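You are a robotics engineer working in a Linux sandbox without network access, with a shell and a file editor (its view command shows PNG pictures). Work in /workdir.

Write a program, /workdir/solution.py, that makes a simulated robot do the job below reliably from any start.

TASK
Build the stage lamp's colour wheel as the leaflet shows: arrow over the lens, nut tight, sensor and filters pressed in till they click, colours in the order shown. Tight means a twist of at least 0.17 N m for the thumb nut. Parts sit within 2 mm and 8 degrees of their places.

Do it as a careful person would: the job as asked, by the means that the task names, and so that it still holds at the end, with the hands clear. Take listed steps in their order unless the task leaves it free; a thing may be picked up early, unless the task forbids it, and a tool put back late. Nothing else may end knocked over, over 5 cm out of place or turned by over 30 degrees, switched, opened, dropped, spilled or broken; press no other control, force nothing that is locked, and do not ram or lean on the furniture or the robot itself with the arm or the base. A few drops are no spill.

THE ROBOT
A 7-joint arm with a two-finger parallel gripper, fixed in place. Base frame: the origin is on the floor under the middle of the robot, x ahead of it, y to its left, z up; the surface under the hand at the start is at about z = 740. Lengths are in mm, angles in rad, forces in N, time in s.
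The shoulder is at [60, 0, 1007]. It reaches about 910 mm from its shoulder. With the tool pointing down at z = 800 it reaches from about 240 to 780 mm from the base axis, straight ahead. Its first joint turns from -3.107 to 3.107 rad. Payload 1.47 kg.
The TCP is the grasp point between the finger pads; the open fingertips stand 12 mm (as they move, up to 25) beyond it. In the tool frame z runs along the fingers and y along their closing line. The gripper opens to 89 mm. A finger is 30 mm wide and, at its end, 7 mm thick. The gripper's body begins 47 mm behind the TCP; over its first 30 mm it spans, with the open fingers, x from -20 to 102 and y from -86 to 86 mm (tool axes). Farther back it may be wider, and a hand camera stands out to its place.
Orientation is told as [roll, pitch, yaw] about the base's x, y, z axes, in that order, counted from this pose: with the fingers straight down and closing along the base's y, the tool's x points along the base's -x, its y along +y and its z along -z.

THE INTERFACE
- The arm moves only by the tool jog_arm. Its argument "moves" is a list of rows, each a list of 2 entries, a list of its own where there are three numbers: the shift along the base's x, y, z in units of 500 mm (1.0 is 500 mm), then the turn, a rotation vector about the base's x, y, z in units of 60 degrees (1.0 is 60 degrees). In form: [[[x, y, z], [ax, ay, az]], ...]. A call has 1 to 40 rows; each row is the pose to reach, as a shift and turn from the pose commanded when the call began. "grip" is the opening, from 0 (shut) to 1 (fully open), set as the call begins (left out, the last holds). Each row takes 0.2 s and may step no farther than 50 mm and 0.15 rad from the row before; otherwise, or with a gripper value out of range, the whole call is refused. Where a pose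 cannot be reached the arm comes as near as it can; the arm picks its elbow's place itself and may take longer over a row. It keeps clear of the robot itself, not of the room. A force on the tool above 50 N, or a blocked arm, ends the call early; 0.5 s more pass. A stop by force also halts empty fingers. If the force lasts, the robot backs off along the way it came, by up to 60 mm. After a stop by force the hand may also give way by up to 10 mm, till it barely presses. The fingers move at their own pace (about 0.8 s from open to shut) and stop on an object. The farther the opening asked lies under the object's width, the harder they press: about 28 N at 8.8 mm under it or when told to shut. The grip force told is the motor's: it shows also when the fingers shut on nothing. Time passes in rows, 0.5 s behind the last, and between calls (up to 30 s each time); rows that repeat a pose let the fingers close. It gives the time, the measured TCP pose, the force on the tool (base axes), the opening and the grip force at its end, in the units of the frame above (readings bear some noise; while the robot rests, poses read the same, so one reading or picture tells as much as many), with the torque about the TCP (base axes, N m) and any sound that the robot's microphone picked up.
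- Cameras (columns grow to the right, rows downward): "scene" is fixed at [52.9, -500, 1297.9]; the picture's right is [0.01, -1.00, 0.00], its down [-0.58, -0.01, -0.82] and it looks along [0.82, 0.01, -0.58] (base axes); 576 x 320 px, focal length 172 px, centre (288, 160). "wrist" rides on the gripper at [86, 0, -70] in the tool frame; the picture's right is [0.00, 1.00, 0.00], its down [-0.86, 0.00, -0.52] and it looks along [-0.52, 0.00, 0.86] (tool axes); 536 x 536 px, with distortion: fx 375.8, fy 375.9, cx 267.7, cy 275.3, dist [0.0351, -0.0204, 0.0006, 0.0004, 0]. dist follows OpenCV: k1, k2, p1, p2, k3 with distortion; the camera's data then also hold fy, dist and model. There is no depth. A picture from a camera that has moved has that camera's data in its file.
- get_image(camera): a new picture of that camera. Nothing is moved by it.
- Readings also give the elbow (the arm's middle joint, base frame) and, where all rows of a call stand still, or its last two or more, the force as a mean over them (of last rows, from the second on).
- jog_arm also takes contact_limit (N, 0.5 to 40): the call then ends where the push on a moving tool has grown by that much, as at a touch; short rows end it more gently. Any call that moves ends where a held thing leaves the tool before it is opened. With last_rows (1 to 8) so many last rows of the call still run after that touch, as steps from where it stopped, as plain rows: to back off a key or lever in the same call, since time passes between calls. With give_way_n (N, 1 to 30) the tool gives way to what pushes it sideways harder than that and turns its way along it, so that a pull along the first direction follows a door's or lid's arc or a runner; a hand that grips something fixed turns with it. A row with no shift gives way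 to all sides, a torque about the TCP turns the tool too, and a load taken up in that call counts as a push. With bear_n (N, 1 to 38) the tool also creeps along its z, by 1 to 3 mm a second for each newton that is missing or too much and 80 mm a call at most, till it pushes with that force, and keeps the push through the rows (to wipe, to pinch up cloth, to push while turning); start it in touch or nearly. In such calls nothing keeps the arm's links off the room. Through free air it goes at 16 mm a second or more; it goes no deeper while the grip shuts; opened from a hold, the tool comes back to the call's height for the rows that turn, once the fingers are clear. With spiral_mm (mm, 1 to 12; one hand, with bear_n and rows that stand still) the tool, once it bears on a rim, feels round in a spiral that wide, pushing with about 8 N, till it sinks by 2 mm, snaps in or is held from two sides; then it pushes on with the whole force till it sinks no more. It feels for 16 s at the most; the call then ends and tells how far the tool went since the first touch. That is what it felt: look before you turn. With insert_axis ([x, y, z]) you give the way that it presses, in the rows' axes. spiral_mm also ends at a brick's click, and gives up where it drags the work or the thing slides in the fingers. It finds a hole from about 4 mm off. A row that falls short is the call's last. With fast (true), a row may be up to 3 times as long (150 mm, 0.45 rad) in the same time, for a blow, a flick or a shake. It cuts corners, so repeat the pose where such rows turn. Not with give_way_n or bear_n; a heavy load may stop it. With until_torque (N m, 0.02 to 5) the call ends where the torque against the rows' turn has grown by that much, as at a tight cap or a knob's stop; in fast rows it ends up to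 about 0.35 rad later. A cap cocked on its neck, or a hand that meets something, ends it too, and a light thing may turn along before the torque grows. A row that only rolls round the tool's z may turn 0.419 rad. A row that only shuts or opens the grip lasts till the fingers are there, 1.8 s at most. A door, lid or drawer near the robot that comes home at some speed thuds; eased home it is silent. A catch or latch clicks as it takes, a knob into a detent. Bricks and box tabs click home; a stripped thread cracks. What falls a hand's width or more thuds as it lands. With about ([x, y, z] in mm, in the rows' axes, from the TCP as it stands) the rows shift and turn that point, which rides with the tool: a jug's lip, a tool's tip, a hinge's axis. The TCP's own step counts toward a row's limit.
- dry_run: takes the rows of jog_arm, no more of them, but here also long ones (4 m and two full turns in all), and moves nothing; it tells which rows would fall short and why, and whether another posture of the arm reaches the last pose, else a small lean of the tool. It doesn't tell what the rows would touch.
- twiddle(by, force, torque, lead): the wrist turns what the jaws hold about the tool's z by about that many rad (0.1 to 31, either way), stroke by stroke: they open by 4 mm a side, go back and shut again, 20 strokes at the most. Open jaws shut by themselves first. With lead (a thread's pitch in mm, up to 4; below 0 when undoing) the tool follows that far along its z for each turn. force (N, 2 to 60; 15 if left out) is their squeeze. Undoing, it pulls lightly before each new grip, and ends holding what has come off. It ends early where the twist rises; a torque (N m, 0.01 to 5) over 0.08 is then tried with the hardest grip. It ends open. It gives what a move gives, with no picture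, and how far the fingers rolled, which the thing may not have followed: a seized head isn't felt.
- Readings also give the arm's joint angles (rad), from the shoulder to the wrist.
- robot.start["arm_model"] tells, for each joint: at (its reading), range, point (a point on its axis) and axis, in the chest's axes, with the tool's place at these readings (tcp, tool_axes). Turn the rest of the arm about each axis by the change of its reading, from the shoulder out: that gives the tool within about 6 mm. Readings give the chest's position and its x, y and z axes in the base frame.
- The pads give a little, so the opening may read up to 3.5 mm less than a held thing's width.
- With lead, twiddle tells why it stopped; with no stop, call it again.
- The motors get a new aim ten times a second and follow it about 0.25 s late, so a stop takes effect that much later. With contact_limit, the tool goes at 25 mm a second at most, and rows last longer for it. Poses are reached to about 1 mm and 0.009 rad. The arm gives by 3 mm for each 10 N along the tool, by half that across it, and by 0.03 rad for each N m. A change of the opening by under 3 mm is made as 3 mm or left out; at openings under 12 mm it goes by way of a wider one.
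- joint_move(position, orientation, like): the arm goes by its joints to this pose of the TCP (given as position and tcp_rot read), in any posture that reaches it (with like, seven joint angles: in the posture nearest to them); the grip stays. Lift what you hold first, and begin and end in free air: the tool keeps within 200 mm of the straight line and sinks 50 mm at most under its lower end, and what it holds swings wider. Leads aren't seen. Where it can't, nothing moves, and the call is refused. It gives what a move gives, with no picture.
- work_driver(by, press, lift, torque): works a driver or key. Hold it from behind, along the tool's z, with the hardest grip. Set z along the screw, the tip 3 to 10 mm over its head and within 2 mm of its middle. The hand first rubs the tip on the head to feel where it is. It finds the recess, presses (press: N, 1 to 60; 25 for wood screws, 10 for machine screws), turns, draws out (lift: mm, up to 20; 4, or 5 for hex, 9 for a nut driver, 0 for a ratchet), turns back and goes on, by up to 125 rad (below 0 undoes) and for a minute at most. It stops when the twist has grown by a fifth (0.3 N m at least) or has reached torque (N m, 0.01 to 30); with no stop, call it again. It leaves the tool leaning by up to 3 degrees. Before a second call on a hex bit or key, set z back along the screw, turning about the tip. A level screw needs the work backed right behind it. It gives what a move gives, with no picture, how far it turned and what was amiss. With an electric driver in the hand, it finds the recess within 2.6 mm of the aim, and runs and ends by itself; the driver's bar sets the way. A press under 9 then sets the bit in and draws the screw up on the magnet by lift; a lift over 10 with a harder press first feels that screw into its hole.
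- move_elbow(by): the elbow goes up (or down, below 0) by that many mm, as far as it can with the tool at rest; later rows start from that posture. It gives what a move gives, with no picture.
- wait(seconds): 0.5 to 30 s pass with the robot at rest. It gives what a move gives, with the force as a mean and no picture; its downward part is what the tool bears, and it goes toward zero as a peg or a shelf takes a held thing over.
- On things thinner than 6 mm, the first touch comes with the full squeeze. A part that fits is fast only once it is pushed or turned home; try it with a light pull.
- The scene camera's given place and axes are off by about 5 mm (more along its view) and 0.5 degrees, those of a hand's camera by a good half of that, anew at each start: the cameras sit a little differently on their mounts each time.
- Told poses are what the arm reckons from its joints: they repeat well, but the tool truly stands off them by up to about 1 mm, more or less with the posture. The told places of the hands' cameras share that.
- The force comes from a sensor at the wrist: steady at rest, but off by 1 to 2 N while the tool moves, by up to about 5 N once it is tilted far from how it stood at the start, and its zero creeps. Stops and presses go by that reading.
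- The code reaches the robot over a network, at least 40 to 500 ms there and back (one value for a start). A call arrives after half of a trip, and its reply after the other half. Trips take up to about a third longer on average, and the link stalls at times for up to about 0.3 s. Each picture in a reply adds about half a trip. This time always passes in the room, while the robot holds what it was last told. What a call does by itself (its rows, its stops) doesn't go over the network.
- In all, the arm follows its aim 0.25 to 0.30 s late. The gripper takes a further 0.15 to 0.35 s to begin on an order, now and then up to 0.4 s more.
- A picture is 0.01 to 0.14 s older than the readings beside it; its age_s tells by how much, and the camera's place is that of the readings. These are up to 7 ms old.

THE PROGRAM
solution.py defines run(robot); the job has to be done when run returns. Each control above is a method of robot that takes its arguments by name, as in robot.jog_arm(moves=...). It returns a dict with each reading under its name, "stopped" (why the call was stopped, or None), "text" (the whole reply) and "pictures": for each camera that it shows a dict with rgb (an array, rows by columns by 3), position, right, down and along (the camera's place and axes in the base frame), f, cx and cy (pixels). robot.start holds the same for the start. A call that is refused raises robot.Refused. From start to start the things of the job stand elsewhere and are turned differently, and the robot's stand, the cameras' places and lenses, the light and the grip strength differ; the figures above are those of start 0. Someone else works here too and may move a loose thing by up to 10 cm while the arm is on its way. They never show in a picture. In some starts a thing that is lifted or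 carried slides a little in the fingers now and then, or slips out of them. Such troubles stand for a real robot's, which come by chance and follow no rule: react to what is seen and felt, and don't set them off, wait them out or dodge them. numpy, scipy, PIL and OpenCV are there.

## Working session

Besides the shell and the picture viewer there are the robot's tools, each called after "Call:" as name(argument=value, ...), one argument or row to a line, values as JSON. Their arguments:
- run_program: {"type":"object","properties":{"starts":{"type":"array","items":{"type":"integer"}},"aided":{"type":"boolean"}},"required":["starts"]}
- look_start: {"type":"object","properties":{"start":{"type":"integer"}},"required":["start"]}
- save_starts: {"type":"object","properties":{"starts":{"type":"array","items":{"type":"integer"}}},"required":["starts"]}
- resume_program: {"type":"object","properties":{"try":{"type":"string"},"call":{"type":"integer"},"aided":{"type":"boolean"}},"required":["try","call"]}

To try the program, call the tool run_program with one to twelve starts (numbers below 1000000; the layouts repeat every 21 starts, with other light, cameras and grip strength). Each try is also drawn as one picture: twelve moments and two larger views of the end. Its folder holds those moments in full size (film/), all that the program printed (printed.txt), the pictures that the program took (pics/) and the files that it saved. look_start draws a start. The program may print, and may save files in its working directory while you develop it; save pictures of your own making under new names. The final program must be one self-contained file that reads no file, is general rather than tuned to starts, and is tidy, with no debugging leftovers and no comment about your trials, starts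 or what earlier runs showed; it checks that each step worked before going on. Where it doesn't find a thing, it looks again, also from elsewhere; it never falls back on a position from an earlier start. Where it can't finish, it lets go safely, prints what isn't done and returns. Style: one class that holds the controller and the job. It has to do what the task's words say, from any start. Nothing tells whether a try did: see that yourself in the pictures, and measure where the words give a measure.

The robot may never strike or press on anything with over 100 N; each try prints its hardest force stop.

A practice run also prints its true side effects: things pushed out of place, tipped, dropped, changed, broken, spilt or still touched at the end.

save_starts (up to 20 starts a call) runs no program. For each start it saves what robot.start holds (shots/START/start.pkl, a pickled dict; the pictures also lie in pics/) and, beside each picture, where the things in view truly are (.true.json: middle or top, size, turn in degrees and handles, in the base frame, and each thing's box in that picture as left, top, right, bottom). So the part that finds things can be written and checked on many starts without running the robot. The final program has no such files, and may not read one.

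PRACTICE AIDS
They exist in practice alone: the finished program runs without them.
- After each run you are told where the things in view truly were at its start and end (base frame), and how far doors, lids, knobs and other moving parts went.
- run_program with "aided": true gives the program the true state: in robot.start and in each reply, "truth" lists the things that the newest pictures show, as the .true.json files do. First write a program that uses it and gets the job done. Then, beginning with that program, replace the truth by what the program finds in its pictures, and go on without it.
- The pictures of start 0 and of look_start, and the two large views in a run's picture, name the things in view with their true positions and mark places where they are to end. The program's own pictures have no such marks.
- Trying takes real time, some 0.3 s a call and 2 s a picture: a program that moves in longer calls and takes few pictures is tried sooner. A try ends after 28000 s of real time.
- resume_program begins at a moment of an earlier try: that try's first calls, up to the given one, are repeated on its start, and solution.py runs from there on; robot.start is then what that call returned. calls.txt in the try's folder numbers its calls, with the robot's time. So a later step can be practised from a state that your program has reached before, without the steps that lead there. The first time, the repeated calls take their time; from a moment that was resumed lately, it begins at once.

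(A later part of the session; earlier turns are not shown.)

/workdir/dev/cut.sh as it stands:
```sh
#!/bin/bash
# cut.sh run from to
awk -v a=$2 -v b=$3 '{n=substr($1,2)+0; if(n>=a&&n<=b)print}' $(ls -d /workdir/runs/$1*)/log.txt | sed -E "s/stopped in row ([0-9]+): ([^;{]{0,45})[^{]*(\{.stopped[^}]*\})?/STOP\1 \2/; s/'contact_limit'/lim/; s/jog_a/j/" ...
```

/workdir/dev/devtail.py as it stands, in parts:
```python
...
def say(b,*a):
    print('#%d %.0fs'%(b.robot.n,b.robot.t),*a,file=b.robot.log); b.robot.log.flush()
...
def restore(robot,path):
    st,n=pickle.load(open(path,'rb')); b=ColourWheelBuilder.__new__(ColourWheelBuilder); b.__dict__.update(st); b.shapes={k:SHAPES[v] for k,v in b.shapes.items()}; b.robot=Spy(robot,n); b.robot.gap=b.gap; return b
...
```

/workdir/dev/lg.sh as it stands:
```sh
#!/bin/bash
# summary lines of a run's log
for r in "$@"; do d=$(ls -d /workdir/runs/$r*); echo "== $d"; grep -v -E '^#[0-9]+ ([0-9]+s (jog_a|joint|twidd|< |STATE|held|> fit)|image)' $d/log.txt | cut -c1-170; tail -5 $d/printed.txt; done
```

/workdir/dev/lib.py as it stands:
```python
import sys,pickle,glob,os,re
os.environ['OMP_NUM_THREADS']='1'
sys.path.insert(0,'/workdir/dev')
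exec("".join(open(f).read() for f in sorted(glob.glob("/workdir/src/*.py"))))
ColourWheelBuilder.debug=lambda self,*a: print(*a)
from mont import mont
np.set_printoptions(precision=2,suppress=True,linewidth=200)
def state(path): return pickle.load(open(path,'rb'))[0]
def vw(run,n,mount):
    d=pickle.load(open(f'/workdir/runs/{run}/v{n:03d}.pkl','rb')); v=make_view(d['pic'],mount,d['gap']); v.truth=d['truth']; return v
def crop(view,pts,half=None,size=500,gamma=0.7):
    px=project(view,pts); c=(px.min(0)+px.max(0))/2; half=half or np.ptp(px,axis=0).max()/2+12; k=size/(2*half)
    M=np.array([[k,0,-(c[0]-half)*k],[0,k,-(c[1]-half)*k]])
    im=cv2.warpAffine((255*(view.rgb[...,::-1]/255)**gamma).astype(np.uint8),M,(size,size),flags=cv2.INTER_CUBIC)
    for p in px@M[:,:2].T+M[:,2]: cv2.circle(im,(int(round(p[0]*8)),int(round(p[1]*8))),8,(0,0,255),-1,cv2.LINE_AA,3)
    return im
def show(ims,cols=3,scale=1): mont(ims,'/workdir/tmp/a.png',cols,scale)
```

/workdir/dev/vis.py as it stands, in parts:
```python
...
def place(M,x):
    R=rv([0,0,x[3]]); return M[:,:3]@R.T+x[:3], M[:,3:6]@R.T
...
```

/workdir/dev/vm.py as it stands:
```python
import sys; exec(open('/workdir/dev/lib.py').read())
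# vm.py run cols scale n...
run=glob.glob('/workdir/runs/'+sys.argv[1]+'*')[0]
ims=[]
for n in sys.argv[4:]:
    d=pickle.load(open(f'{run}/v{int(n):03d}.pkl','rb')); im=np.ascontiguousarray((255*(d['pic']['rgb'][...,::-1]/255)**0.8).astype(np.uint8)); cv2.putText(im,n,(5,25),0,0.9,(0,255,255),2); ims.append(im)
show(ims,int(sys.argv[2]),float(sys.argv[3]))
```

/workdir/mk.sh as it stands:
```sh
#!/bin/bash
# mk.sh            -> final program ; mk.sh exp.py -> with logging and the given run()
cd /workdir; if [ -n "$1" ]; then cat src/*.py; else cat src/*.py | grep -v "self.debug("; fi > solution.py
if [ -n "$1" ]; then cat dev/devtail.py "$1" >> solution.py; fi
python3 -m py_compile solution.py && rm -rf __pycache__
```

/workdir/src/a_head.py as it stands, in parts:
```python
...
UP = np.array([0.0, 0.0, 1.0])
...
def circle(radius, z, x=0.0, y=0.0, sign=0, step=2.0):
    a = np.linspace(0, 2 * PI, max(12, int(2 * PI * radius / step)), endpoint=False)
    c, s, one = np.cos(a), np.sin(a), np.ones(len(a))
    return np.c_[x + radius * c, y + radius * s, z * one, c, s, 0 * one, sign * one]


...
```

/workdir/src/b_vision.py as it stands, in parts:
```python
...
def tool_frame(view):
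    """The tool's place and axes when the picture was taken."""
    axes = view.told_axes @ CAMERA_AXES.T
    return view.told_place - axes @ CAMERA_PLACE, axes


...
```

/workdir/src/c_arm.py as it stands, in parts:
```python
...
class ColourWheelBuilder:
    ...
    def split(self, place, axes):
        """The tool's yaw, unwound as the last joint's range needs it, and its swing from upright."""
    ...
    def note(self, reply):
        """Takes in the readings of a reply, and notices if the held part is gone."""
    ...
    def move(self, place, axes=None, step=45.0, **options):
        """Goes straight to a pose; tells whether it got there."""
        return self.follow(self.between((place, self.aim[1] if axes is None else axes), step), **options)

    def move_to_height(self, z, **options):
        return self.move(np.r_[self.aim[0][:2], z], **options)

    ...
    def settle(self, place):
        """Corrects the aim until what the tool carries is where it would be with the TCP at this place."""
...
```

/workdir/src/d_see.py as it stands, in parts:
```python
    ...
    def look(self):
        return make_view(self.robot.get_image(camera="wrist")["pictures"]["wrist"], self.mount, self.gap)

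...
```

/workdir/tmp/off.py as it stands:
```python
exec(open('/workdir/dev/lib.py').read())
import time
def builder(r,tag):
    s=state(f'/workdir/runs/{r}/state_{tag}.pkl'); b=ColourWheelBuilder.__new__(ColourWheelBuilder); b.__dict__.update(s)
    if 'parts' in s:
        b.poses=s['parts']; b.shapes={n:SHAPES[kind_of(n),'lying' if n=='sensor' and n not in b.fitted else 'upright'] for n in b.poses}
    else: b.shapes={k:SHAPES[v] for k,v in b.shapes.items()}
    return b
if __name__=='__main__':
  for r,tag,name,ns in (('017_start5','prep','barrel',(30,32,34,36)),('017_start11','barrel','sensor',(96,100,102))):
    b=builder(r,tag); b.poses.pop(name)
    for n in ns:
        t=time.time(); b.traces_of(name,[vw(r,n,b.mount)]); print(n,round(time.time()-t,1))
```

View /workdir/tmp/a.png

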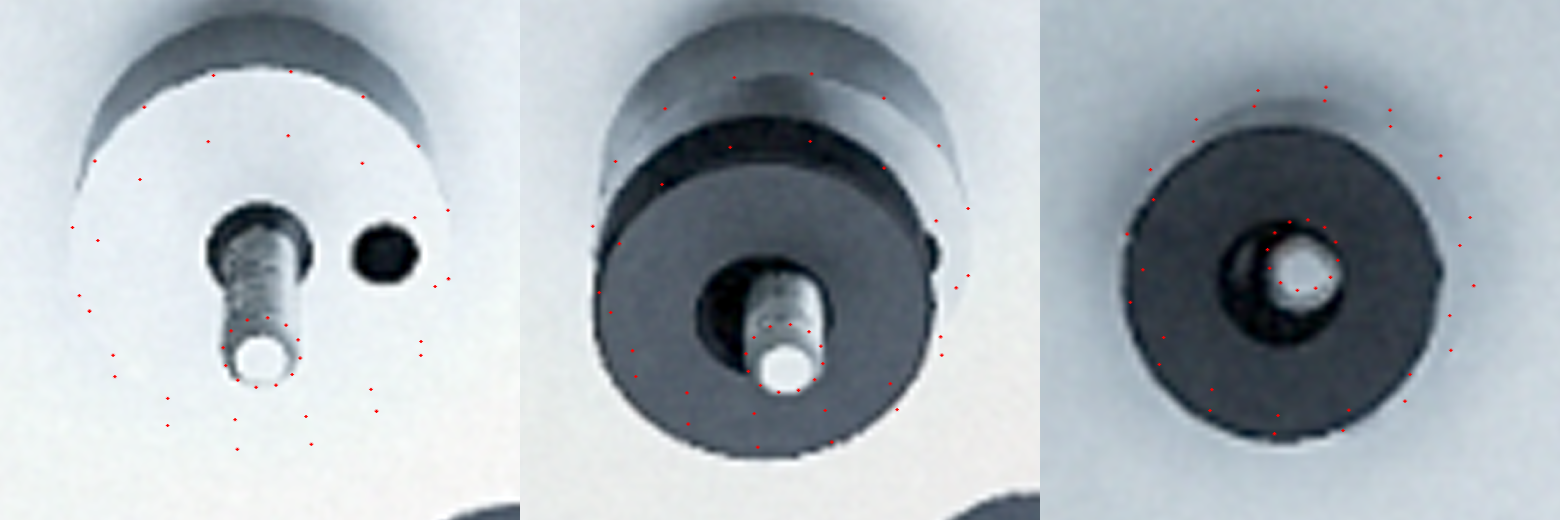

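```bash
cd /workdir && grep -E "^#(158|159|160) .*jog" runs/019_start11/log.txt | cut -c1-520; cat > dev/x2.py <<'EOF'
def run(robot):
    b=restore(robot,'/workdir/runs/019_start11/state_disc.pkl'); b.robot.n=159; b.note(robot.start); b.aim=(b.place,b.axes); b.robot.gap=b.gap
    b.look(); say(b,b.robot.T.get('collar'))
    p=b.place.copy()
    for d in ((0,-1.5),(-1.5,0),(0,0),(1.5,0),(0,1.5),(-1.5,1.5),(1.5,-1.5),(-1.5,-1.5)):
        b.move(p+UP*8); q=p+np.r_[d,0]
        b.move(q+UP*8+[3,3,0]); b.move(q+UP*7); b.settle(q+UP*7)
        b.move_to_height(p[2]-6,step=1.5,contact_limit=3); say(b,d,b.place-p,b.stopped[:30])
        b.move_to_height(p[2]+8)
    b.look()
EOF
./mk.sh dev/x2.py
```

```text
#158 266s jog_a19 {'contact_limit': 3} p[541.9, 71.7, 857.3] r[0.002, 0.0, -2.997] F[0.0, 0.1, 0.6] gap 26.8/22.7 q[-0.7  0.3  0.8  2.1 -0.3  0.8  0.2] stopped in row 8: the force on the tool changed by as much as was asked; the commanded pose now lies on the row's line, as far alo {'stopped in row 8': "the force on the tool changed by as much as was asked; the commanded pose now lies on the row's line, as far along as the tool got"} 
#159 267s jog_a14 {'contact_limit': 6} p[541.9, 71.6, 857.0] r[0.002, 0.0, -2.995] F[0.0, -0.1, 0.4] gap 26.8/22.9 q[-0.7  0.3  0.8  2.1 -0.3  0.8  0.2] stopped in row 4: the force on the tool changed by as much as was asked; the commanded pose now lies on the row's line, as far alo {'stopped in row 4': "the force on the tool changed by as much as was asked; the commanded pose now lies on the row's line, as far along as the tool got"} 
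#160 278s jog_a5 {'bear_n': 6, 'spiral_mm': 3} p[539.5, 72.0, 839.4] r[0.007, 0.014, -2.998] F[0.9, -0.7, 0.9] gap 26.8/22.5 q[-0.6  0.3  0.8  2.2 -0.3  0.8  0.2] stopped in row 5: it sank and bears again, or is held from two sides; the commanded pose is now the measured one {'the tool went since the first touch': [-2.4, 0.2, -0.5], 'stopped in row 5': 'it sank and bears again, or is held from two sides; the commanded pose is now the measured one'} 
```

Call:
resume_program(
  try="019_start11",
  call=159,
  aided=true,
)

```text
start 11: the program ran to its end; ended at 319 s after 42 calls; force stops 0; side effects: cw collar is still touched; picture: runs/021_start11/film.png
truly, at the start (base frame, mm): motor plate middle [553.0, 82.0, 786.0], turned 7.0 degrees; lens barrel middle [788.0, 6.0, 755.0], turned -8.0 degrees; wheel disc middle [652.0, 404.0, 749.0], turned 53.0 degrees; clamp collar middle [730.0, -206.0, 744.0], turned 59.0 degrees; wheel sensor middle [692.0, -131.0, 747.0], turned 124.0 degrees; thumb nut middle [760.0, 182.0, 747.0], turned -155.0 degrees; red filter middle [434.0, -153.0, 747.0], turned -83.0 degrees; orange filter middle [719.0, 232.0, 747.0], turned -79.0 degrees; yellow filter middle [823.0, 189.0, 747.0], turned 109.0 degrees; green filter middle [722.0, -29.0, 747.0], turned -3.0 degrees; teal filter middle [572.0, 261.0, 747.0], turned 42.0 degrees; blue filter middle [794.0, -123.0, 747.0], turned 128.0 degrees; purple filter middle [581.0, -82.0, 747.0], turned 12.0 degrees; pink filter middle [787.0, 291.0, 747.0], turned -132.0 degrees
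truly, at the end (base frame, mm): motor plate middle [553.0, 82.0, 786.0], turned 7.0 degrees; lens barrel middle [535.0, 122.0, 764.0], turned 88.0 degrees; wheel disc middle [541.0, 70.0, 804.0], turned 8.0 degrees; clamp collar middle [540.0, 70.0, 843.0], turned 83.0 degrees; wheel sensor middle [632.0, 81.0, 776.0], turned 7.0 degrees; thumb nut middle [760.0, 182.0, 747.0], turned -155.0 degrees; red filter middle [434.0, -153.0, 747.0], turned -83.0 degrees; orange filter middle [719.0, 232.0, 747.0], turned -79.0 degrees; yellow filter middle [823.0, 189.0, 747.0], turned 109.0 degrees; green filter middle [722.0, -29.0, 747.0], turned -3.0 degrees; teal filter middle [572.0, 261.0, 747.0], turned 42.0 degrees; blue filter middle [794.0, -123.0, 747.0], turned 128.0 degrees; purple filter middle [581.0, -82.0, 747.0], turned 12.0 degrees; pink filter middle [787.0, 291.0, 747.0], turned -132.0 degrees
```

```bash
cd /workdir && grep -v jog_a runs/021_start11/log.txt | cut -c1-200; cat > tmp/q1.py <<'EOF'
exec(open('/workdir/tmp/off.py').read().split("if __name__")[0])
b=builder('019_start11','disc')
ims=[]
for r,n in (('019_start11',151),('019_start11',154),('021_start11',160)):
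    v=vw(r,n,b.mount); p,a=tool_frame(v)
    pts=circle(18,0,step=20)[:,:3]+p-UP*20
    ims.append(crop(v,pts,size=520))
show(ims,3)
EOF
python3 tmp/q1.py
```

```text
#160 image
#160 0s {'name': 'clamp collar', 'centre': [542.0, 71.0, 835.0], 'size': [28.0, 28.0, 9.0], 'yaw': 83.0, 'tilt': 0, 'foot_top_z': [830.0, 839.0]}
#164 273s (0, -1.5) [ 0.2 -1.7 -6.2] 
#169 280s (-1.5, 0) [-1.4 -0.5 -6.4] 
#174 286s (0, 0) [ 0.3 -0.6  0. ] stopped in row 7: the force on
#179 292s (1.5, 0) [ 1.  -0.3  0.7] stopped in row 7: the force on
#184 298s (0, 1.5) [-0.3  0.9  0.8] stopped in row 7: the force on
#189 305s (-1.5, 1.5) [-1.4  0.4 -5.3] 
#194 311s (1.5, -1.5) [ 1.6 -1.7  0.9] stopped in row 7: the force on
#199 318s (-1.5, -1.5) [-1.3 -1.9 -6.2] 
#201 image
```

View /workdir/tmp/a.png

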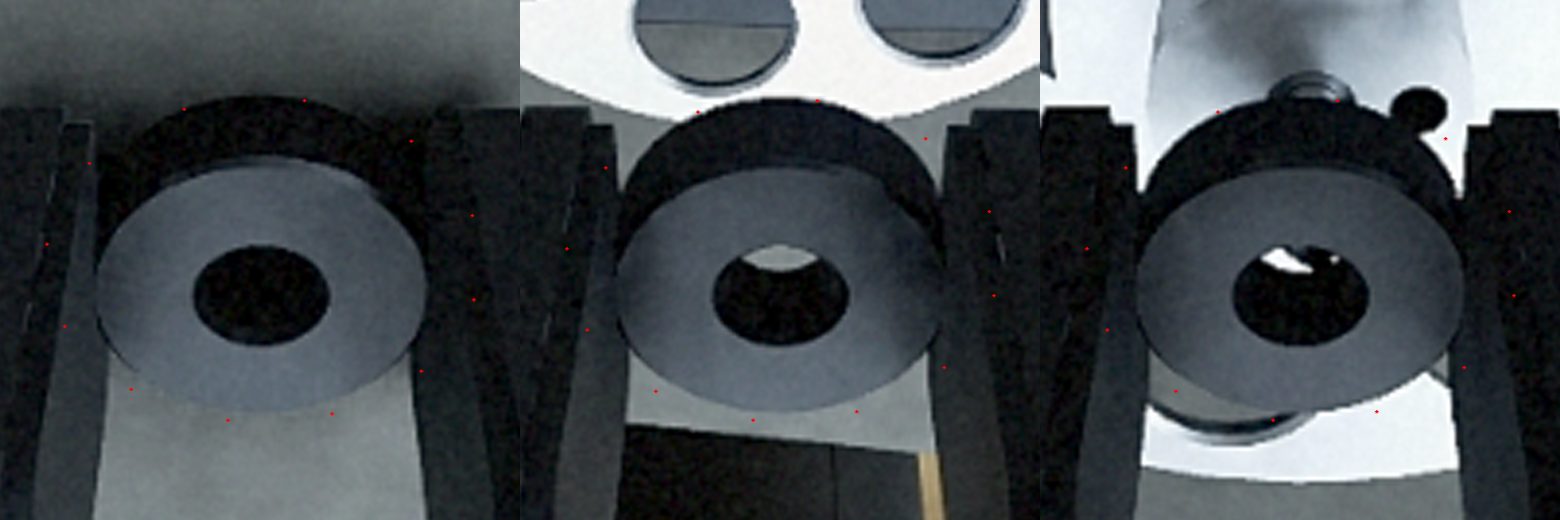

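```bash
cd /workdir && for s in 5 9 10 1; do echo "=== $s"; dev/lg.sh 019_start$s | awk -v s=$s '/^== /{keep=($0 ~ "start"s"$")} keep' | grep -B4 -A9 MISHAP | cut -c1-190; done
```

```text
=== 5
#46 91s locate sensor [(1.02, array([609.97, 256.45, 739.48,   3.69]), 'lying'), (0.61, array([608.73, 252.44, 739.48,   3.69]), 'on edge')]
#50 98s > set_down
#54 107s set down [0.92 0.1  0.63]
#59 112s locate sensor []
#59 112s MISHAP the sensor is not where it was
#61 115s > search sensor
#64 118s traces sensor [(0.88, array([431.5, 358.3, 739.5,   0.7]), 'lying'), (0.79, array([431.5, 359.8, 739.5,   2.3]), 'upright'), (0.59, array([442. , 370.8, 739.5,  
#64 118s > tip_up sensor
#67 127s locate sensor [(1.07, array([431.72, 359.68, 739.48,   0.78]), 'lying'), (0.65, array([431.82, 360.66, 739.48,   0.78]), 'on edge')]
#70 132s > set_down
#74 143s set down [ 0.48 -0.08  0.2 ]
#76 146s > tip_up sensor
#78 150s locate sensor [(1.05, array([430.48, 358.8 , 739.48,   3.91]), 'lying'), (0.58, array([430.24, 354.67, 739.48,   3.91]), 'on edge')]
#81 156s > set_down
--
#395 787s base [409.24 196.1  794.68   4.62] 0.9
#395 787s check blue [-0.21  0.    0.    0.  ] 0.9 blue
#398 791s locate teal [(1.01, array([537.21, 405.81, 739.48,  -0.  ]), 'upright'), (0.6, array([537.58, 406.8 , 739.48,  -0.  ]), 'inverted')]
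#404 798s reference [-0.53  0.3  -0.2  -0.    0.1   0.  ] 0.96
#406 801s MISHAP the teal slipped out of the fingers
#408 804s > search teal
#411 807s traces teal [(0.99, array([525.2, 392.5, 739.5,   0. ]), 'upright'), (0.96, array([524.2, 392.5, 739.5,   0. ]), 'inverted'), (0.62, array([523.2, 389. , 739.5,
#414 814s locate teal [(1.05, array([524.75, 392.12, 739.48,  -0.  ]), 'upright'), (0.56, array([525.05, 393.24, 739.48,  -0.  ]), 'inverted')]
#417 819s MISHAP the fingers missed the teal
#419 822s > search teal
#422 825s traces teal [(0.99, array([553.8, 317.3, 739.5,   0. ]), 'upright'), (0.97, array([553.8, 317.3, 739.5,   0. ]), 'inverted'), (0.8, array([555.8, 318.3, 739.5, 
#425 832s locate teal [(1.02, array([553.9 , 317.45, 739.48,  -0.  ]), 'upright'), (0.56, array([554.39, 318.44, 739.48,  -0.  ]), 'inverted')]
#429 837s reference [-0.6   0.33 -0.37 -0.    0.1   0.  ] 0.95
#432 841s in hand [0.05 0.01] 0.89
#432 841s base [409.24 196.   794.68   4.62] 0.91
#435 846s touch teal [0.25 0.29 1.3 ]
#446 863s press teal 32.5 1.5 True [-6.53 -4.19  0.  ] [-2.7 -1.1 30.6]
#451 868s base [409.43 196.14 794.68   4.62] 0.89
=== 9
#203 471s locate yellow [(0.84, array([644.68,  80.  , 739.68,  -0.  ]), 'upright'), (0.46, array([646.29,  79.83, 739.68,  -0.  ]), 'inverted')]
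#207 475s reference [-1.67  0.12  1.35  0.    0.13 -0.  ] 0.55
#210 480s in hand [-0.83  0.02] 0.71
#210 480s SLID [ 1.42 -0.   -2.28 -0.11  0.6   0.  ] 0.88 True
#210 480s MISHAP the yellow sits askew in the fingers
#210 480s > set_down
#213 486s set down [-0.33 -0.09  2.27]
#217 492s > search yellow
#220 494s traces yellow [(0.99, array([448.1, 159.1, 739.7,   0. ]), 'upright'), (0.98, array([448.1, 159.1, 739.7,   0. ]), 'inverted'), (0.76, array([449.6, 157.6, 739.
#223 501s locate yellow [(0.78, array([448.92, 159.29, 739.68,  -0.  ]), 'upright'), (0.42, array([449.74, 159.46, 739.68,  -0.  ]), 'inverted')]
#228 507s reference [-0.75  0.06 -0.91  0.    0.07  0.  ] 0.88
#231 510s in hand [-0.05  0.01] 0.9
#231 510s base [423.35  -5.84 794.88   1.53] 0.94
#236 517s touch yellow [ 0.67 -0.61  1.  ]
=== 10
#104 169s base [552.9  202.96 739.38   2.83] 0.64
#110 180s touch disc [0.1  0.87 0.1 ]
#114 184s check disc [ 0.02  0.5   0.   -0.  ] 0.82 disc
#117 188s locate collar [(1.07, array([649.17,  27.87, 739.38,  -0.  ]), 'upright')]
#122 194s MISHAP the fingers missed the collar
#124 196s > search collar
#127 199s traces collar [(0.9, array([604.5, -31.8, 739.4,   0. ]), 'upright'), (0.9, array([604.5, -31.8, 739.4,   0. ]), 'inverted'), (0.62, array([608. , -28.8, 739.4,
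#130 206s locate collar [(1.06, array([605.4 , -30.69, 739.38,  -0.  ]), 'upright')]
#136 212s reference [-0.35  0.19 -0.19  0.    0.06  0.  ] 0.95
#139 216s in hand [0.01 0.  ] 0.97
#139 216s base [552.84 203.71 794.58   2.83] 0.85
#144 224s touch collar [0.5  0.27 0.  ]
#148 227s base [552.91 203.5  794.58   2.83] 0.88
#148 227s check collar [0.33 0.21 0.   0.  ] 0.9 None
--
#210 454s base [553.12 203.35 794.58   2.83] 0.86
#210 454s check green [-0.07 -0.02  0.   -0.  ] 0.81 green
#213 458s locate yellow [(0.92, array([ 514.77, -182.31,  739.38,   -0.  ]), 'upright'), (0.54, array([ 513.7 , -181.87,  739.38,    0.  ]), 'inverted')]
#217 462s reference [ 0.63  0.18 -0.97  0.    0.06  0.  ] 0.77
#219 465s MISHAP the yellow slipped out of the fingers
#221 467s > search yellow
#224 470s traces yellow [(0.99, array([503.7, -55.8, 739.4,   0. ]), 'upright'), (0.98, array([503.7, -55.8, 739.4,   0. ]), 'inverted'), (0.77, array([504.2, -56.8, 739.
#227 476s locate yellow [(0.91, array([503.38, -55.36, 739.38,  -0.  ]), 'upright'), (0.59, array([504.37, -54.95, 739.38,  -0.  ]), 'inverted')]
#231 480s reference [ 0.23  0.25 -0.87 -0.    0.09 -0.  ] 0.81
#234 484s in hand [-0.04 -0.01] 0.87
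#234 484s base [552.87 203.25 794.58   2.83] 0.94
#237 489s touch yellow [-0.05  0.01  1.  ]
#246 502s press yellow 32.5 1.7 True [-6.49 -3.38  0.  ] [-4.  -2.6 32.2]
#251 506s base [553.17 203.51 794.58   2.83] 0.88
=== 1
/workdir/runs/019_start11/log.txt:#108 192s > set_down
/workdir/runs/019_start11/log.txt:#111 199s set down [-0.67  0.4  -0.3 ]
/workdir/runs/019_start11/log.txt:#115 203s locate disc [(0.88, array([489.83, 401.  , 740.06,   1.09]), 'upright')]
/workdir/runs/019_start11/log.txt:#119 207s reference [ 0.12 -0.21 -1.69  0.   -0.22 -0.08] 0.98
/workdir/runs/019_start11/log.txt:#121 210s MISHAP the disc slipped out of the fingers
/workdir/runs/019_start11/log.txt:#123 213s > search disc
/workdir/runs/019_start11/log.txt:#126 216s traces disc [(0.95, array([486.5, 402.1, 740.1,   1.1]), 'upright'), (0.88, array([488.1, 401.8, 749.1,   1.1]), 'upright')]
/workdir/runs/019_start11/log.txt:#129 221s locate disc [(0.84, array([488.52, 401.92, 740.06,   1.11]), 'upright')]
/workdir/runs/019_start11/log.txt:#133 225s reference [ 0.2  -0.21 -1.48  0.   -0.24  0.02] 0.98
/workdir/runs/019_start11/log.txt:#136 230s in hand [-0.    0.01] 0.9
/workdir/runs/019_start11/log.txt:#136 230s base [541.37  71.   740.06   0.13] 0.64
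/workdir/runs/019_start11/log.txt:#139 238s touch disc [-0.07 -0.22 14.7 ]
/workdir/runs/019_start11/log.txt:#140 242s touch disc [ 0.13 -0.52 -0.1 ]
/workdir/runs/019_start11/log.txt:#144 246s check disc [0.42 0.27 0.   0.  ] 0.84 disc
--
/workdir/runs/019_start11/log.txt:#159 267s touch collar [ 0.16  0.47 16.6 ]
/workdir/runs/019_start11/log.txt:#161 278s spiral [-2.14  0.67 -0.9 ] 
/workdir/runs/019_start11/log.txt:#165 283s base [541.17  70.87 795.26   0.13] 0.85
/workdir/runs/019_start11/log.txt:#165 283s check collar [-1.65  1.51  0.   -0.  ] 0.89 None
/workdir/runs/019_start11/log.txt:#165 283s MISHAP the collar is not seen in its place
/workdir/runs/019_start11/log.txt:#167 285s > search collar
/workdir/runs/019_start11/log.txt:#170 288s traces collar [(0.73, array([504.4, 103.9, 799.3,   5.1]), 'lying'), (0.71, array([501.4,  41.4, 799.3,   0.9]), 'lying'), (0.
/workdir/runs/019_start11/log.txt:#170 288s > tip_up collar
/workdir/runs/019_start11/log.txt:#173 297s locate collar []
/workdir/runs/019_start11/log.txt:#173 297s MISHAP the collar is not where it was
/workdir/runs/019_start11/log.txt:#175 300s > search collar
/workdir/runs/019_start11/log.txt:#178 305s traces collar [(0.75, array([582.7,  54. , 799.3,   0. ]), 'lying'), (0.71, array([560.2,  29.5, 799.3,   5.7]), 'lying'), (0.
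/workdir/runs/019_start11/log.txt:#178 305s > tip_up collar
/workdir/runs/019_start11/log.txt:#181 314s locate collar []
/workdir/runs/019_start11/log.txt:#181 314s MISHAP the collar is not where it was
/workdir/runs/019_start11/log.txt:#183 317s > search collar
/workdir/runs/019_start11/log.txt:#186 322s traces collar [(0.73, array([506.2, 102.4, 799.3,   2.3]), 'lying'), (0.7, array([570.7, 112.9, 799.3,   2.4]), 'lying'), (0.6
/workdir/runs/019_start11/log.txt:#195 338s traces collar [(0.86, array([590.9,  82.4, 799.3,   4.7]), 'lying'), (0.85, array([493.9,  68.9, 799.3,   2.4]), 'lying'), (0.
/workdir/runs/019_start11/log.txt:#195 338s > tip_up collar
/workdir/runs/019_start11/log.txt:#198 368s locate collar []
/workdir/runs/019_start11/log.txt:#198 368s MISHAP the collar is not where it was
/workdir/runs/019_start11/log.txt:#200 371s > search collar
/workdir/runs/019_start11/log.txt:#203 374s traces collar [(0.73, array([494.4,  73.5, 799.3,   0. ]), 'lying'), (0.71, array([506.9, 104. , 799.3,   2. ]), 'lying'), (0.
/workdir/runs/019_start11/log.txt:#212 391s traces collar [(0.88, array([493.4,  69.7, 799.3,   2.3]), 'lying'), (0.86, array([590.4,  83.2, 799.3,   4.7]), 'lying'), (0.
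/workdir/runs/019_start11/log.txt:#212 391s > tip_up collar
/workdir/runs/019_start11/log.txt:#215 426s locate collar [(0.48, array([492.66,  78.11, 799.26,   7.5 ]), 'lying'), (0.44, array([492.75,  78.35, 799.26,   4.36]), 'lyin
/workdir/runs/019_start11/log.txt:#215 426s > tip_up collar
/workdir/runs/019_start11/log.txt:#217 429s locate collar []
/workdir/runs/019_start11/log.txt:#217 429s MISHAP the collar is not where it was
/workdir/runs/019_start11/log.txt:#219 432s > search collar
/workdir/runs/019_start11/log.txt:#222 435s traces collar [(0.71, array([584.1,  86.8, 799.3,   3.1]), 'lying'), (0.71, array([582.6,  53.3, 799.3,   5.4]), 'lying'), (0.
/workdir/runs/019_start11/log.txt:#231 452s traces collar [(0.86, array([493.4,  70. , 799.3,   5.2]), 'lying'), (0.82, array([590.4,  82. , 799.3,   1.5]), 'lying'), (0.
/workdir/runs/019_start11/log.txt:#249 506s traces collar [(0.96, array([538.2,  -5.9, 740.1,   1.8]), 'lying'), (0.85, array([486. ,  78.9, 799.3,   1.9]), 'lying'), (0.
/workdir/runs/019_start11/log.txt:#249 506s > tip_up collar
/workdir/runs/019_start11/log.txt:#249 506s > bring_near collar
/workdir/runs/019_start11/log.txt:#249 506s MISHAP the collar cannot be reached
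/workdir/runs/019_start11/log.txt:#251 538s > search collar
/workdir/runs/019_start11/log.txt:#254 542s traces collar [(0.75, array([587.1,  45.9, 799.3,   0.9]), 'lying'), (0.74, array([587.1,  81.9, 799.3,   3.9]), 'lying'), (0.
/workdir/runs/019_start11/log.txt:#263 557s traces collar [(0.85, array([491.6,  70.5, 799.3,   5.2]), 'lying'), (0.8, array([503.6,  37. , 799.3,   5.8]), 'lying'), (0.8
/workdir/runs/019_start11/log.txt:#281 605s traces collar [(0.97, array([537.9,  -5.6, 740.1,   1.8]), 'lying'), (0.85, array([489.1,  69.1, 799.3,   4.7]), 'lying'), (0.
/workdir/runs/019_start11/log.txt:#281 605s > tip_up collar
/workdir/runs/019_start11/log.txt:#281 605s > bring_near collar
/workdir/runs/019_start11/log.txt:#281 605s MISHAP the collar cannot be reachedgrep: /workdir/runs/019_start1: Is a directory
grep: /workdir/runs/019_start10: Is a directory
tail: option used in invalid context -- 5
```

```bash
cd /workdir && cat > dev/lg.sh <<'EOF'
#!/bin/bash
# summary lines of a run's log (exact run names)
for r in "$@"; do d=/workdir/runs/$r; echo "== $r"; grep -v -E '^#[0-9]+ ([0-9]+s (jog_a|joint|twidd|wait|< |STATE|held|> fit)|image)' $d/log.txt | sed -E 's/array//g; s/ +/ /g' | cut -c1-170; done
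EOF
sed -i 's#\$(ls -d /workdir/runs/\$1\*)/log.txt#/workdir/runs/$1/log.txt#' dev/cut.sh; sed -i "s#run=glob.glob('/workdir/runs/'+sys.argv\[1\]+'\*')\[0\]#run='/workdir/runs/'+sys.argv[1]#" dev/vm.py
dev/cut.sh 019_start5 46 59 170 | sed -E "s/q\[[^]]*\]//"; grep -h reference runs/019_*/log.txt | awk '{print $NF}' | sort -n | head -12 | tr '\n' ' '
cat > tmp/q1.py <<'EOF'
exec(open('/workdir/tmp/off.py').read().split("if __name__")[0])
b=builder('019_start9','green')
ims=[]
for r,n in (('019_start9',207),('019_start9',210),('019_start9',228)):
    v=vw(r,n,b.mount); p,a=tool_frame(v)
    pts=circle(18,0,step=20)[:,:3]+p-UP*20
    ims.append(crop(v,pts,size=400))
b=builder('019_start5','barrel')
for n in (46,59,64):
    ims.append(cv2.resize(np.ascontiguousarray(vw('019_start5',n,b.mount).rgb[...,::-1]),(400,400)))
show(ims,3)
EOF
python3 tmp/q1.py
```

```text
#46 image
#46 91s locate sensor [(1.02, array([609.97, 256.45, 739.48,   3.69]), 'lying'), (0.61, array([608.73, 252.44, 739.48,   3.69]), 'on edge')]
#47 93s j2  p[590.6, 243.7, 786.0] r[0.004, 0.96, -2.589] F[-0.1, 0.4, -0.6] gap 34.8/0.1    
#48 94s j1  p[589.4, 244.7, 786.3] r[0.002, 0.96, -2.59] F[0.1, 0.3, -0.4] gap 34.8/0.0    
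#49 96s j5 {lim: 5} p[588.9, 244.2, 768.4] r[0.002, 0.96, -2.589] F[0.0, 0.2, -0.3] gap 34.8/0.1    
#50 98s j1 {'grip': 0.09} p[589.0, 244.1, 767.4] r[0.002, 0.96, -2.59] F[-0.2, 0.2, 0.0] gap 18.1/25.4    
#50 98s > set_down
#51 99s j1  p[588.5, 243.8, 790.1] r[0.001, 0.958, -2.59] F[0.0, 0.3, -0.5] gap 18.1/8.9    
#52 103s j14  p[426.1, 355.5, 810.6] r[-0.002, -0.647, -2.37] F[0.3, -0.3, -0.3] gap 18.1/26.0    
#53 104s j1  p[426.0, 355.4, 809.9] r[0.0, -0.646, -2.37] F[0.4, -0.3, -0.3] gap 18.1/26.0    
#54 107s j13 {lim: 3} p[426.6, 355.4, 790.7] r[0.0, -0.646, -2.37] F[0.0, -0.3, 0.0] gap 18.1/25.3  STOP12 the force on the tool chan
#54 107s set down [0.92 0.1  0.63]
#55 108s j1 {'grip': 0.39} p[426.6, 355.4, 790.7] r[0.0, -0.646, -2.37] F[0.2, -0.4, -0.5] gap 34.8/0.1    
#56 110s j2  p[445.4, 374.0, 850.7] r[0.0, -0.647, -2.37] F[0.0, -0.5, -1.2] gap 34.8/0.1    
#57 111s j1  p[445.6, 374.3, 855.1] r[0.0, -0.646, -2.37] F[-0.1, -0.2, -0.5] gap 34.8/0.0    
#58 112s j5 {'grip': 0.39} p[411.1, 340.1, 866.7] r[0.0, -0.002, -2.373] F[0.2, -0.6, -0.7] gap 34.8/0.1    
#59 image
#59 112s locate sensor []
#59 112s MISHAP the sensor is not where it was
0.55 0.58 0.66 0.69 0.69 0.7 0.73 0.73 0.75 0.76 0.77 0.77 
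```

View /workdir/tmp/a.png

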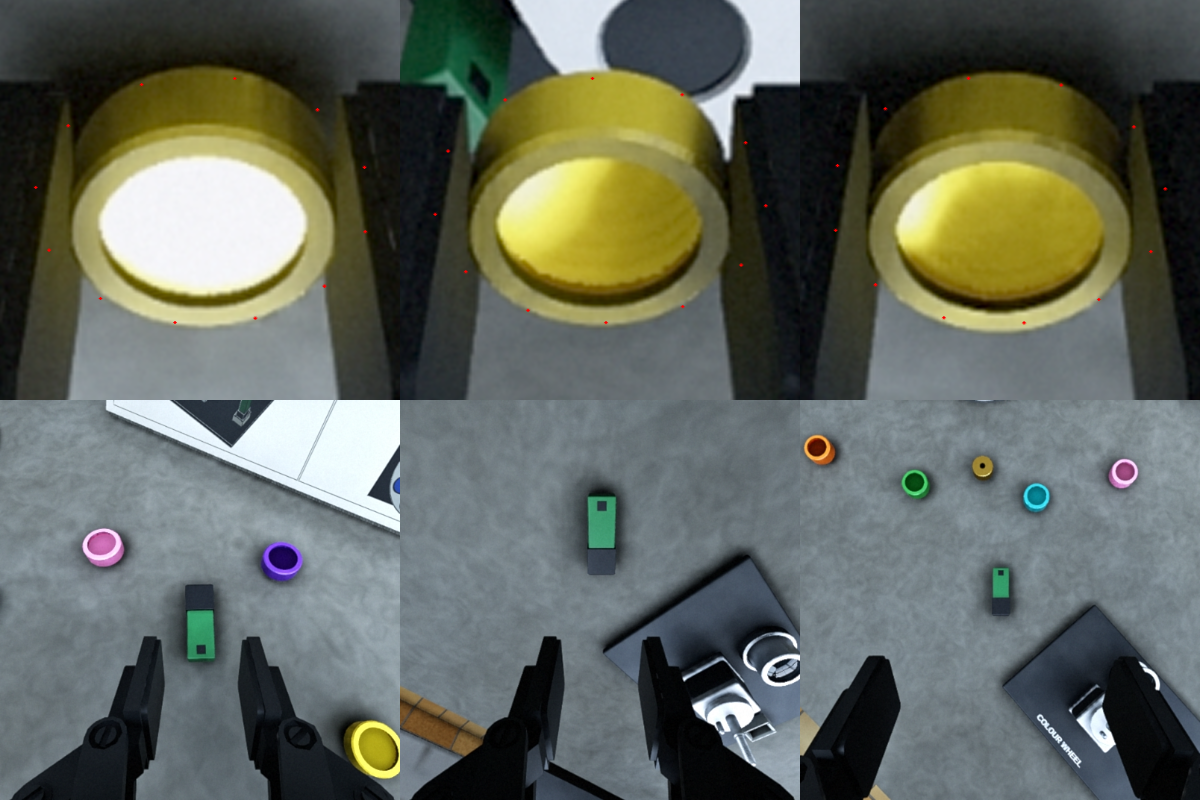

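```bash
cd /workdir && echo locate; grep -h " locate " runs/019_*/log.txt runs/018*/log.txt | sed -E 's/.*locate ([a-z]+) \[\(([0-9.]+),.*/\2 \1/' | sort -n | head -14 | tr '\n' ';'; echo; echo base; grep -h " base " runs/019_*/log.txt | awk '{print $NF}' | sort -n | head -12 | tr '\n' ' '; echo; echo check; grep -h " check " runs/019_*/log.txt | awk '{print $(NF-1), $4}' | sort -n | head -8 | tr '\n' ';'; echo; for r in runs/019_*; do python3 - $r <<'EOF'
import sys,re,numpy as np
q=np.array([[float(x) for x in m.split()] for m in re.findall(r' q\[([^\]]*)\]',open(sys.argv[1]+'/log.txt').read())])
print(sys.argv[1],np.abs(q).max(0))
EOF
done
```

```text
locate
#110 217s locate green lying [389.58 379.03 740.28   3.99] 0.775;#129 253s locate nut inverted [696.58 183.23 740.28   3.42] 1.0;#148 288s locate nut lying [374.81 281.75 740.28   3.9 ] 0.8125;#159 308s locate nut lying [426.01 396.33 740.28   3.98] 0.6875;#167 321s locate collar inverted [579.49  12.51 740.28   3.17] 0.7555555555555555;#173 297s locate collar [];#181 314s locate collar [];#185 356s locate collar lying [ 530.03 -157.56  740.28    2.82] 1.0;#198 368s locate collar [];#217 429s locate collar [];#29 74s locate barrel inverted [427.49   5.69 740.28   3.16] 0.8791946308724832;#40 92s locate barrel inverted [529.58 -80.36 740.28   2.97] 0.8590604026845637;#58 124s locate barrel lying [ 511.36 -100.    740.28    2.92] 0.7875;#59 112s locate sensor [];
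base
0.58 0.58 0.59 0.62 0.64 0.64 0.64 0.64 0.64 0.64 0.64 0.65 
check
0.64 disc;0.64 disc;0.66 yellow;0.68 barrel;0.72 yellow;0.73 orange;0.73 teal;0.75 orange;
runs/019_start1 [0.7 1.3 0.8 2.7 0.4 2.  3.1]
runs/019_start10 [1.6 1.2 1.5 2.8 2.8 1.9 3.1]
runs/019_start11 [1.  1.1 1.2 2.8 0.9 2.  2.2]
runs/019_start4 [2.2 1.3 2.5 2.8 2.2 2.  2.6]
runs/019_start5 [2.3 1.3 2.1 2.8 2.9 2.  2.6]
runs/019_start6 [1.7 1.7 2.  2.9 1.6 2.  3.1]
runs/019_start8 [0.9 1.3 0.9 2.9 0.8 1.8 2.8]
runs/019_start9 [2.6 1.2 2.5 2.8 3.  1.9 2.9]
```

```bash
cd /workdir && for s in 9 4 10; do echo == $s; grep -E " q\[" runs/019_start$s/log.txt | sed -E 's/^(#[0-9]+) [0-9]+s ([a-z_]+).* (p\[[^]]*\]) (r\[[^]]*\]).*(q\[[^]]*\]).*/\1 \2 \3 \4 \5/' | awk 'NR%18==0'; done
```

```text
== 9
#26 jog_a p[730.8, -254.9, 852.2] r[0.004, 0.302, 2.796] q[-0.8  0.9  0.7  1.3 -0.7  0.8  0.3]
#48 jog_a p[371.2, -3.8, 792.3] r[0.002, 0.003, 3.103] q[-1.1 -0.4  1.2  2.8  0.7  0.6 -0.4]
#69 jog_a p[486.6, -171.7, 790.8] r[0.007, 0.96, 2.777] q[-1.8  0.6  1.2  2.6 -2.9  0.6  2.4]
#90 jog_a p[426.7, 85.8, 833.6] r[-0.002, 0.004, -1.618] q[-1.4  0.7  1.7  2.5 -0.9  1.  -0.6]
#110 jog_a p[608.1, 279.5, 772.1] r[0.0, 0.295, -2.669] q[-0.2  0.8  0.8  1.8 -1.   0.6  0.7]
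#132 jog_a p[602.5, -15.8, 836.5] r[0.0, 0.0, 3.141] q[-0.9  0.6  1.   1.9 -0.6  1.   0.4]
#155 jog_a p[597.2, 42.5, 771.7] r[0.0, -0.004, -3.14] q[-0.7  0.7  0.8  1.9 -0.7  0.8  0.5]
#177 jog_a p[490.2, 321.0, 784.3] r[0.002, -0.005, -2.445] q[-0.3  0.9  1.1  1.9 -1.   1.   0.5]
#197 jog_a p[472.2, 10.2, 852.6] r[0.004, 0.0, 1.873] q[-1.6  0.2  1.6  2.4 -0.2  0.8  1.5]
#219 jog_a p[429.7, 151.5, 954.8] r[0.002, 0.602, -2.744] q[-2.   0.8  2.3  2.8 -1.1  0.5  0.8]
#241 jog_a p[451.7, 37.5, 835.3] r[0.002, -0.005, 2.583] q[-1.6  0.2  1.7  2.5 -0.2  0.7  0.8]
#263 jog_a p[416.4, 46.0, 827.2] r[0.001, -0.007, -3.011] q[-1.7  0.4  1.8  2.6 -0.6  0.7  0.4]
#283 jog_a p[565.3, -70.2, 771.8] r[0.002, 0.002, 2.965] q[-1.   0.7  0.9  2.  -0.8  0.8  0.6]
#303 jog_a p[385.5, 30.0, 839.4] r[0.002, 0.002, -2.318] q[-1.9  0.6  2.   2.7 -0.8  0.9 -0.2]
#325 jog_a p[382.1, -38.3, 835.2] r[-0.005, 0.002, 2.228] q[-0.8 -0.3  0.7  2.7  0.4  0.7  0.5]
#347 jog_a p[411.1, -56.8, 836.5] r[-0.002, 0.0, 2.918] q[-1.  -0.2  0.9  2.6  0.3  0.7 -0.2]
#367 jog_a p[533.0, 73.2, 770.2] r[0.002, -0.004, -2.971] q[-0.6  0.5  0.8  2.2 -0.6  0.7  0.4]
#387 jog_a p[447.0, -51.4, 851.0] r[0.003, -0.005, -2.667] q[-1.1 -0.1  1.   2.5  0.2  0.7 -0.7]
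#409 jog_a p[470.9, -24.9, 840.7] r[0.002, -0.002, -1.96] q[-1.6  0.3  1.5  2.4 -0.5  0.8 -0.9]
== 4
#26 jog_a p[565.5, 5.7, 853.2] r[-0.005, 0.005, 3.135] q[-0.4  0.3  0.5  2.1 -0.2  0.8  0.1]
#49 jog_a p[558.9, -94.5, 781.7] r[-0.002, 0.002, 1.627] q[-0.5  0.4  0.3  2.1 -0.2  0.7  1.5]
#69 jog_a p[531.2, -160.0, 824.9] r[-0.002, 0.002, 2.8] q[-0.7  0.3  0.4  2.1 -0.2  0.7  0.1]
#89 jog_a p[505.7, 253.9, 828.0] r[-0.007, 0.007, -2.026] q[-0.2  0.5  0.8  2.  -0.4  0.8 -0.3]
#110 jog_a p[350.9, 339.9, 770.6] r[0.004, -0.005, -2.288] q[-0.3  0.7  1.2  2.3 -0.9  0.8  0.7]
#134 jog_a p[468.8, 171.3, 916.7] r[0.008, -0.005, -2.747] q[-1.1  0.5  1.7  2.2 -0.6  1.1  0.5]
#156 jog_a p[467.6, 171.7, 858.6] r[0.003, -0.01, -2.747] q[-1.   0.5  1.4  2.3 -0.6  0.9  0.4]
#177 jog_a p[517.3, 154.6, 882.3] r[-0.002, 0.002, -1.667] q[-0.1  0.2  0.4  2.1 -0.1  0.9 -1.1]
#198 jog_a p[392.9, -44.2, 770.7] r[-0.004, 0.0, 2.972] q[-0.3 -0.   0.2  2.7  0.   0.4  0. ]
#218 jog_a p[510.0, 198.8, 834.8] r[-0.003, 0.0, 2.176] q[-0.   0.3  0.5  2.1 -0.2  0.8  1.5]
#240 jog_a p[481.7, 220.7, 835.2] r[0.0, -0.004, 2.859] q[-0.1  0.3  0.6  2.2 -0.2  0.8  0.9]
#260 jog_a p[649.9, -179.9, 771.7] r[-0.012, 0.295, 2.838] q[-0.6  0.6  0.3  1.9 -0.4  0.4  0.3]
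#281 jog_a p[445.9, 217.6, 840.4] r[-0.009, 0.0, -2.728] q[-0.3  0.2  0.8  2.3 -0.2  0.7  0.2]
#303 jog_a p[417.2, 158.3, 883.8] r[0.007, 0.0, -1.327] q[-1.4  0.5  1.9  2.4 -0.6  0.9 -1. ]
#322 jog_a p[710.5, -28.7, 840.5] r[-0.003, 0.0, -3.138] q[-0.5  0.9  0.6  1.3 -0.5  1.1  0.2]
#343 jog_a p[436.9, 128.7, 839.3] r[-0.007, -0.004, 2.518] q[-0.6 -0.   0.9  2.5  0.1  0.7  0.9]
#365 jog_a p[471.3, 118.3, 835.5] r[0.005, 0.005, -3.066] q[-0.8  0.2  1.1  2.4 -0.2  0.7  0.4]
#387 jog_a p[503.7, 132.8, 828.6] r[-0.009, 0.007, -2.37] q[-0.8  0.4  1.2  2.2 -0.6  0.8 -0.1]
== 10
#25 jog_a p[573.7, 216.1, 924.8] r[0.0, -0.002, 1.346] q[ 1.1  0.5 -0.8  1.7  0.4  1.1  1.9]
#49 jog_a p[587.8, -95.6, 764.5] r[0.004, -0.004, -2.128] q[ 0.2  0.6 -0.4  2.   0.4  0.7 -1.4]
#68 jog_a p[510.0, -119.9, 866.1] r[-0.002, -0.003, 1.311] q[ 1.1  0.7 -1.5  2.2  0.8  1.1  1. ]
#89 jog_a p[465.7, 231.3, 841.0] r[-0.005, -0.002, -1.887] q[ 1.4  0.3 -0.9  2.2  0.3  0.8 -1. ]
#111 jog_a p[552.7, 204.2, 826.0] r[0.005, 0.002, -1.012] q[ 1.   0.5 -0.6  2.   0.4  0.8 -2. ]
#133 jog_a p[605.9, -30.7, 778.9] r[0.002, 0.004, 3.138] q[ 0.7  0.8 -0.9  1.9  0.8  0.9 -0.6]
#155 jog_a p[591.5, 502.3, 770.9] r[0.003, 0.298, -2.445] q[ 1.2  1.1 -0.6  1.2  0.7  0.7 -0.3]
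#176 twidd p[552.7, 203.6, 853.6] r[0.001, 0.009, 0.187] q[ 1.1  0.5 -0.8  1.9  0.4  0.9  3.1]
#198 jog_a p[551.0, 255.6, 826.3] r[-0.003, 0.003, -3.1] q[ 0.6  0.4 -0.2  1.9  0.1  0.8  0.4]
#219 jog_a p[512.8, 24.5, 788.2] r[0.009, 0.0, -2.958] q[ 0.3  0.3 -0.3  2.3  0.1  0.6 -0.2]
#241 jog_a p[518.4, 241.7, 835.2] r[-0.002, -0.002, -2.414] q[ 0.6  0.3 -0.1  2.   0.   0.8 -0.3]
#263 jog_a p[500.8, 210.6, 882.2] r[-0.001, -0.007, -1.709] q[ 0.4  0.2  0.   2.1 -0.   0.9 -1. ]
#283 jog_a p[751.8, -158.1, 768.8] r[-0.002, -0.002, 2.972] q[-0.1  1.2 -0.2  0.8  0.2  1.2 -0.1]
#303 jog_a p[508.4, 176.1, 890.1] r[-0.003, 0.0, 2.136] q[ 0.8  0.1 -0.4  2.1  0.1  0.9  1.3]
#325 jog_a p[573.0, 155.0, 833.7] r[-0.002, -0.009, -2.761] q[ 0.4  0.4 -0.2  1.9  0.1  0.8 -0.1]
#347 jog_a p[599.1, 178.7, 835.0] r[-0.011, 0.007, -2.063] q[ 0.3  0.5 -0.   1.8  0.   0.9 -0.8]
#369 jog_a p[603.4, 214.6, 826.7] r[0.003, -0.007, -1.37] q[ 0.3  0.5  0.1  1.7 -0.1  0.9 -1.3]
#390 jog_a p[541.9, 362.4, 787.6] r[0.0, -0.002, -2.44] q[ 0.6  0.7  0.   1.6 -0.   0.8 -0.1]
#410 jog_a p[585.1, 244.4, 893.9] r[-0.002, -0.005, 2.48] q[ 0.7  0.4 -0.3  1.7  0.2  1.   1. ]
```

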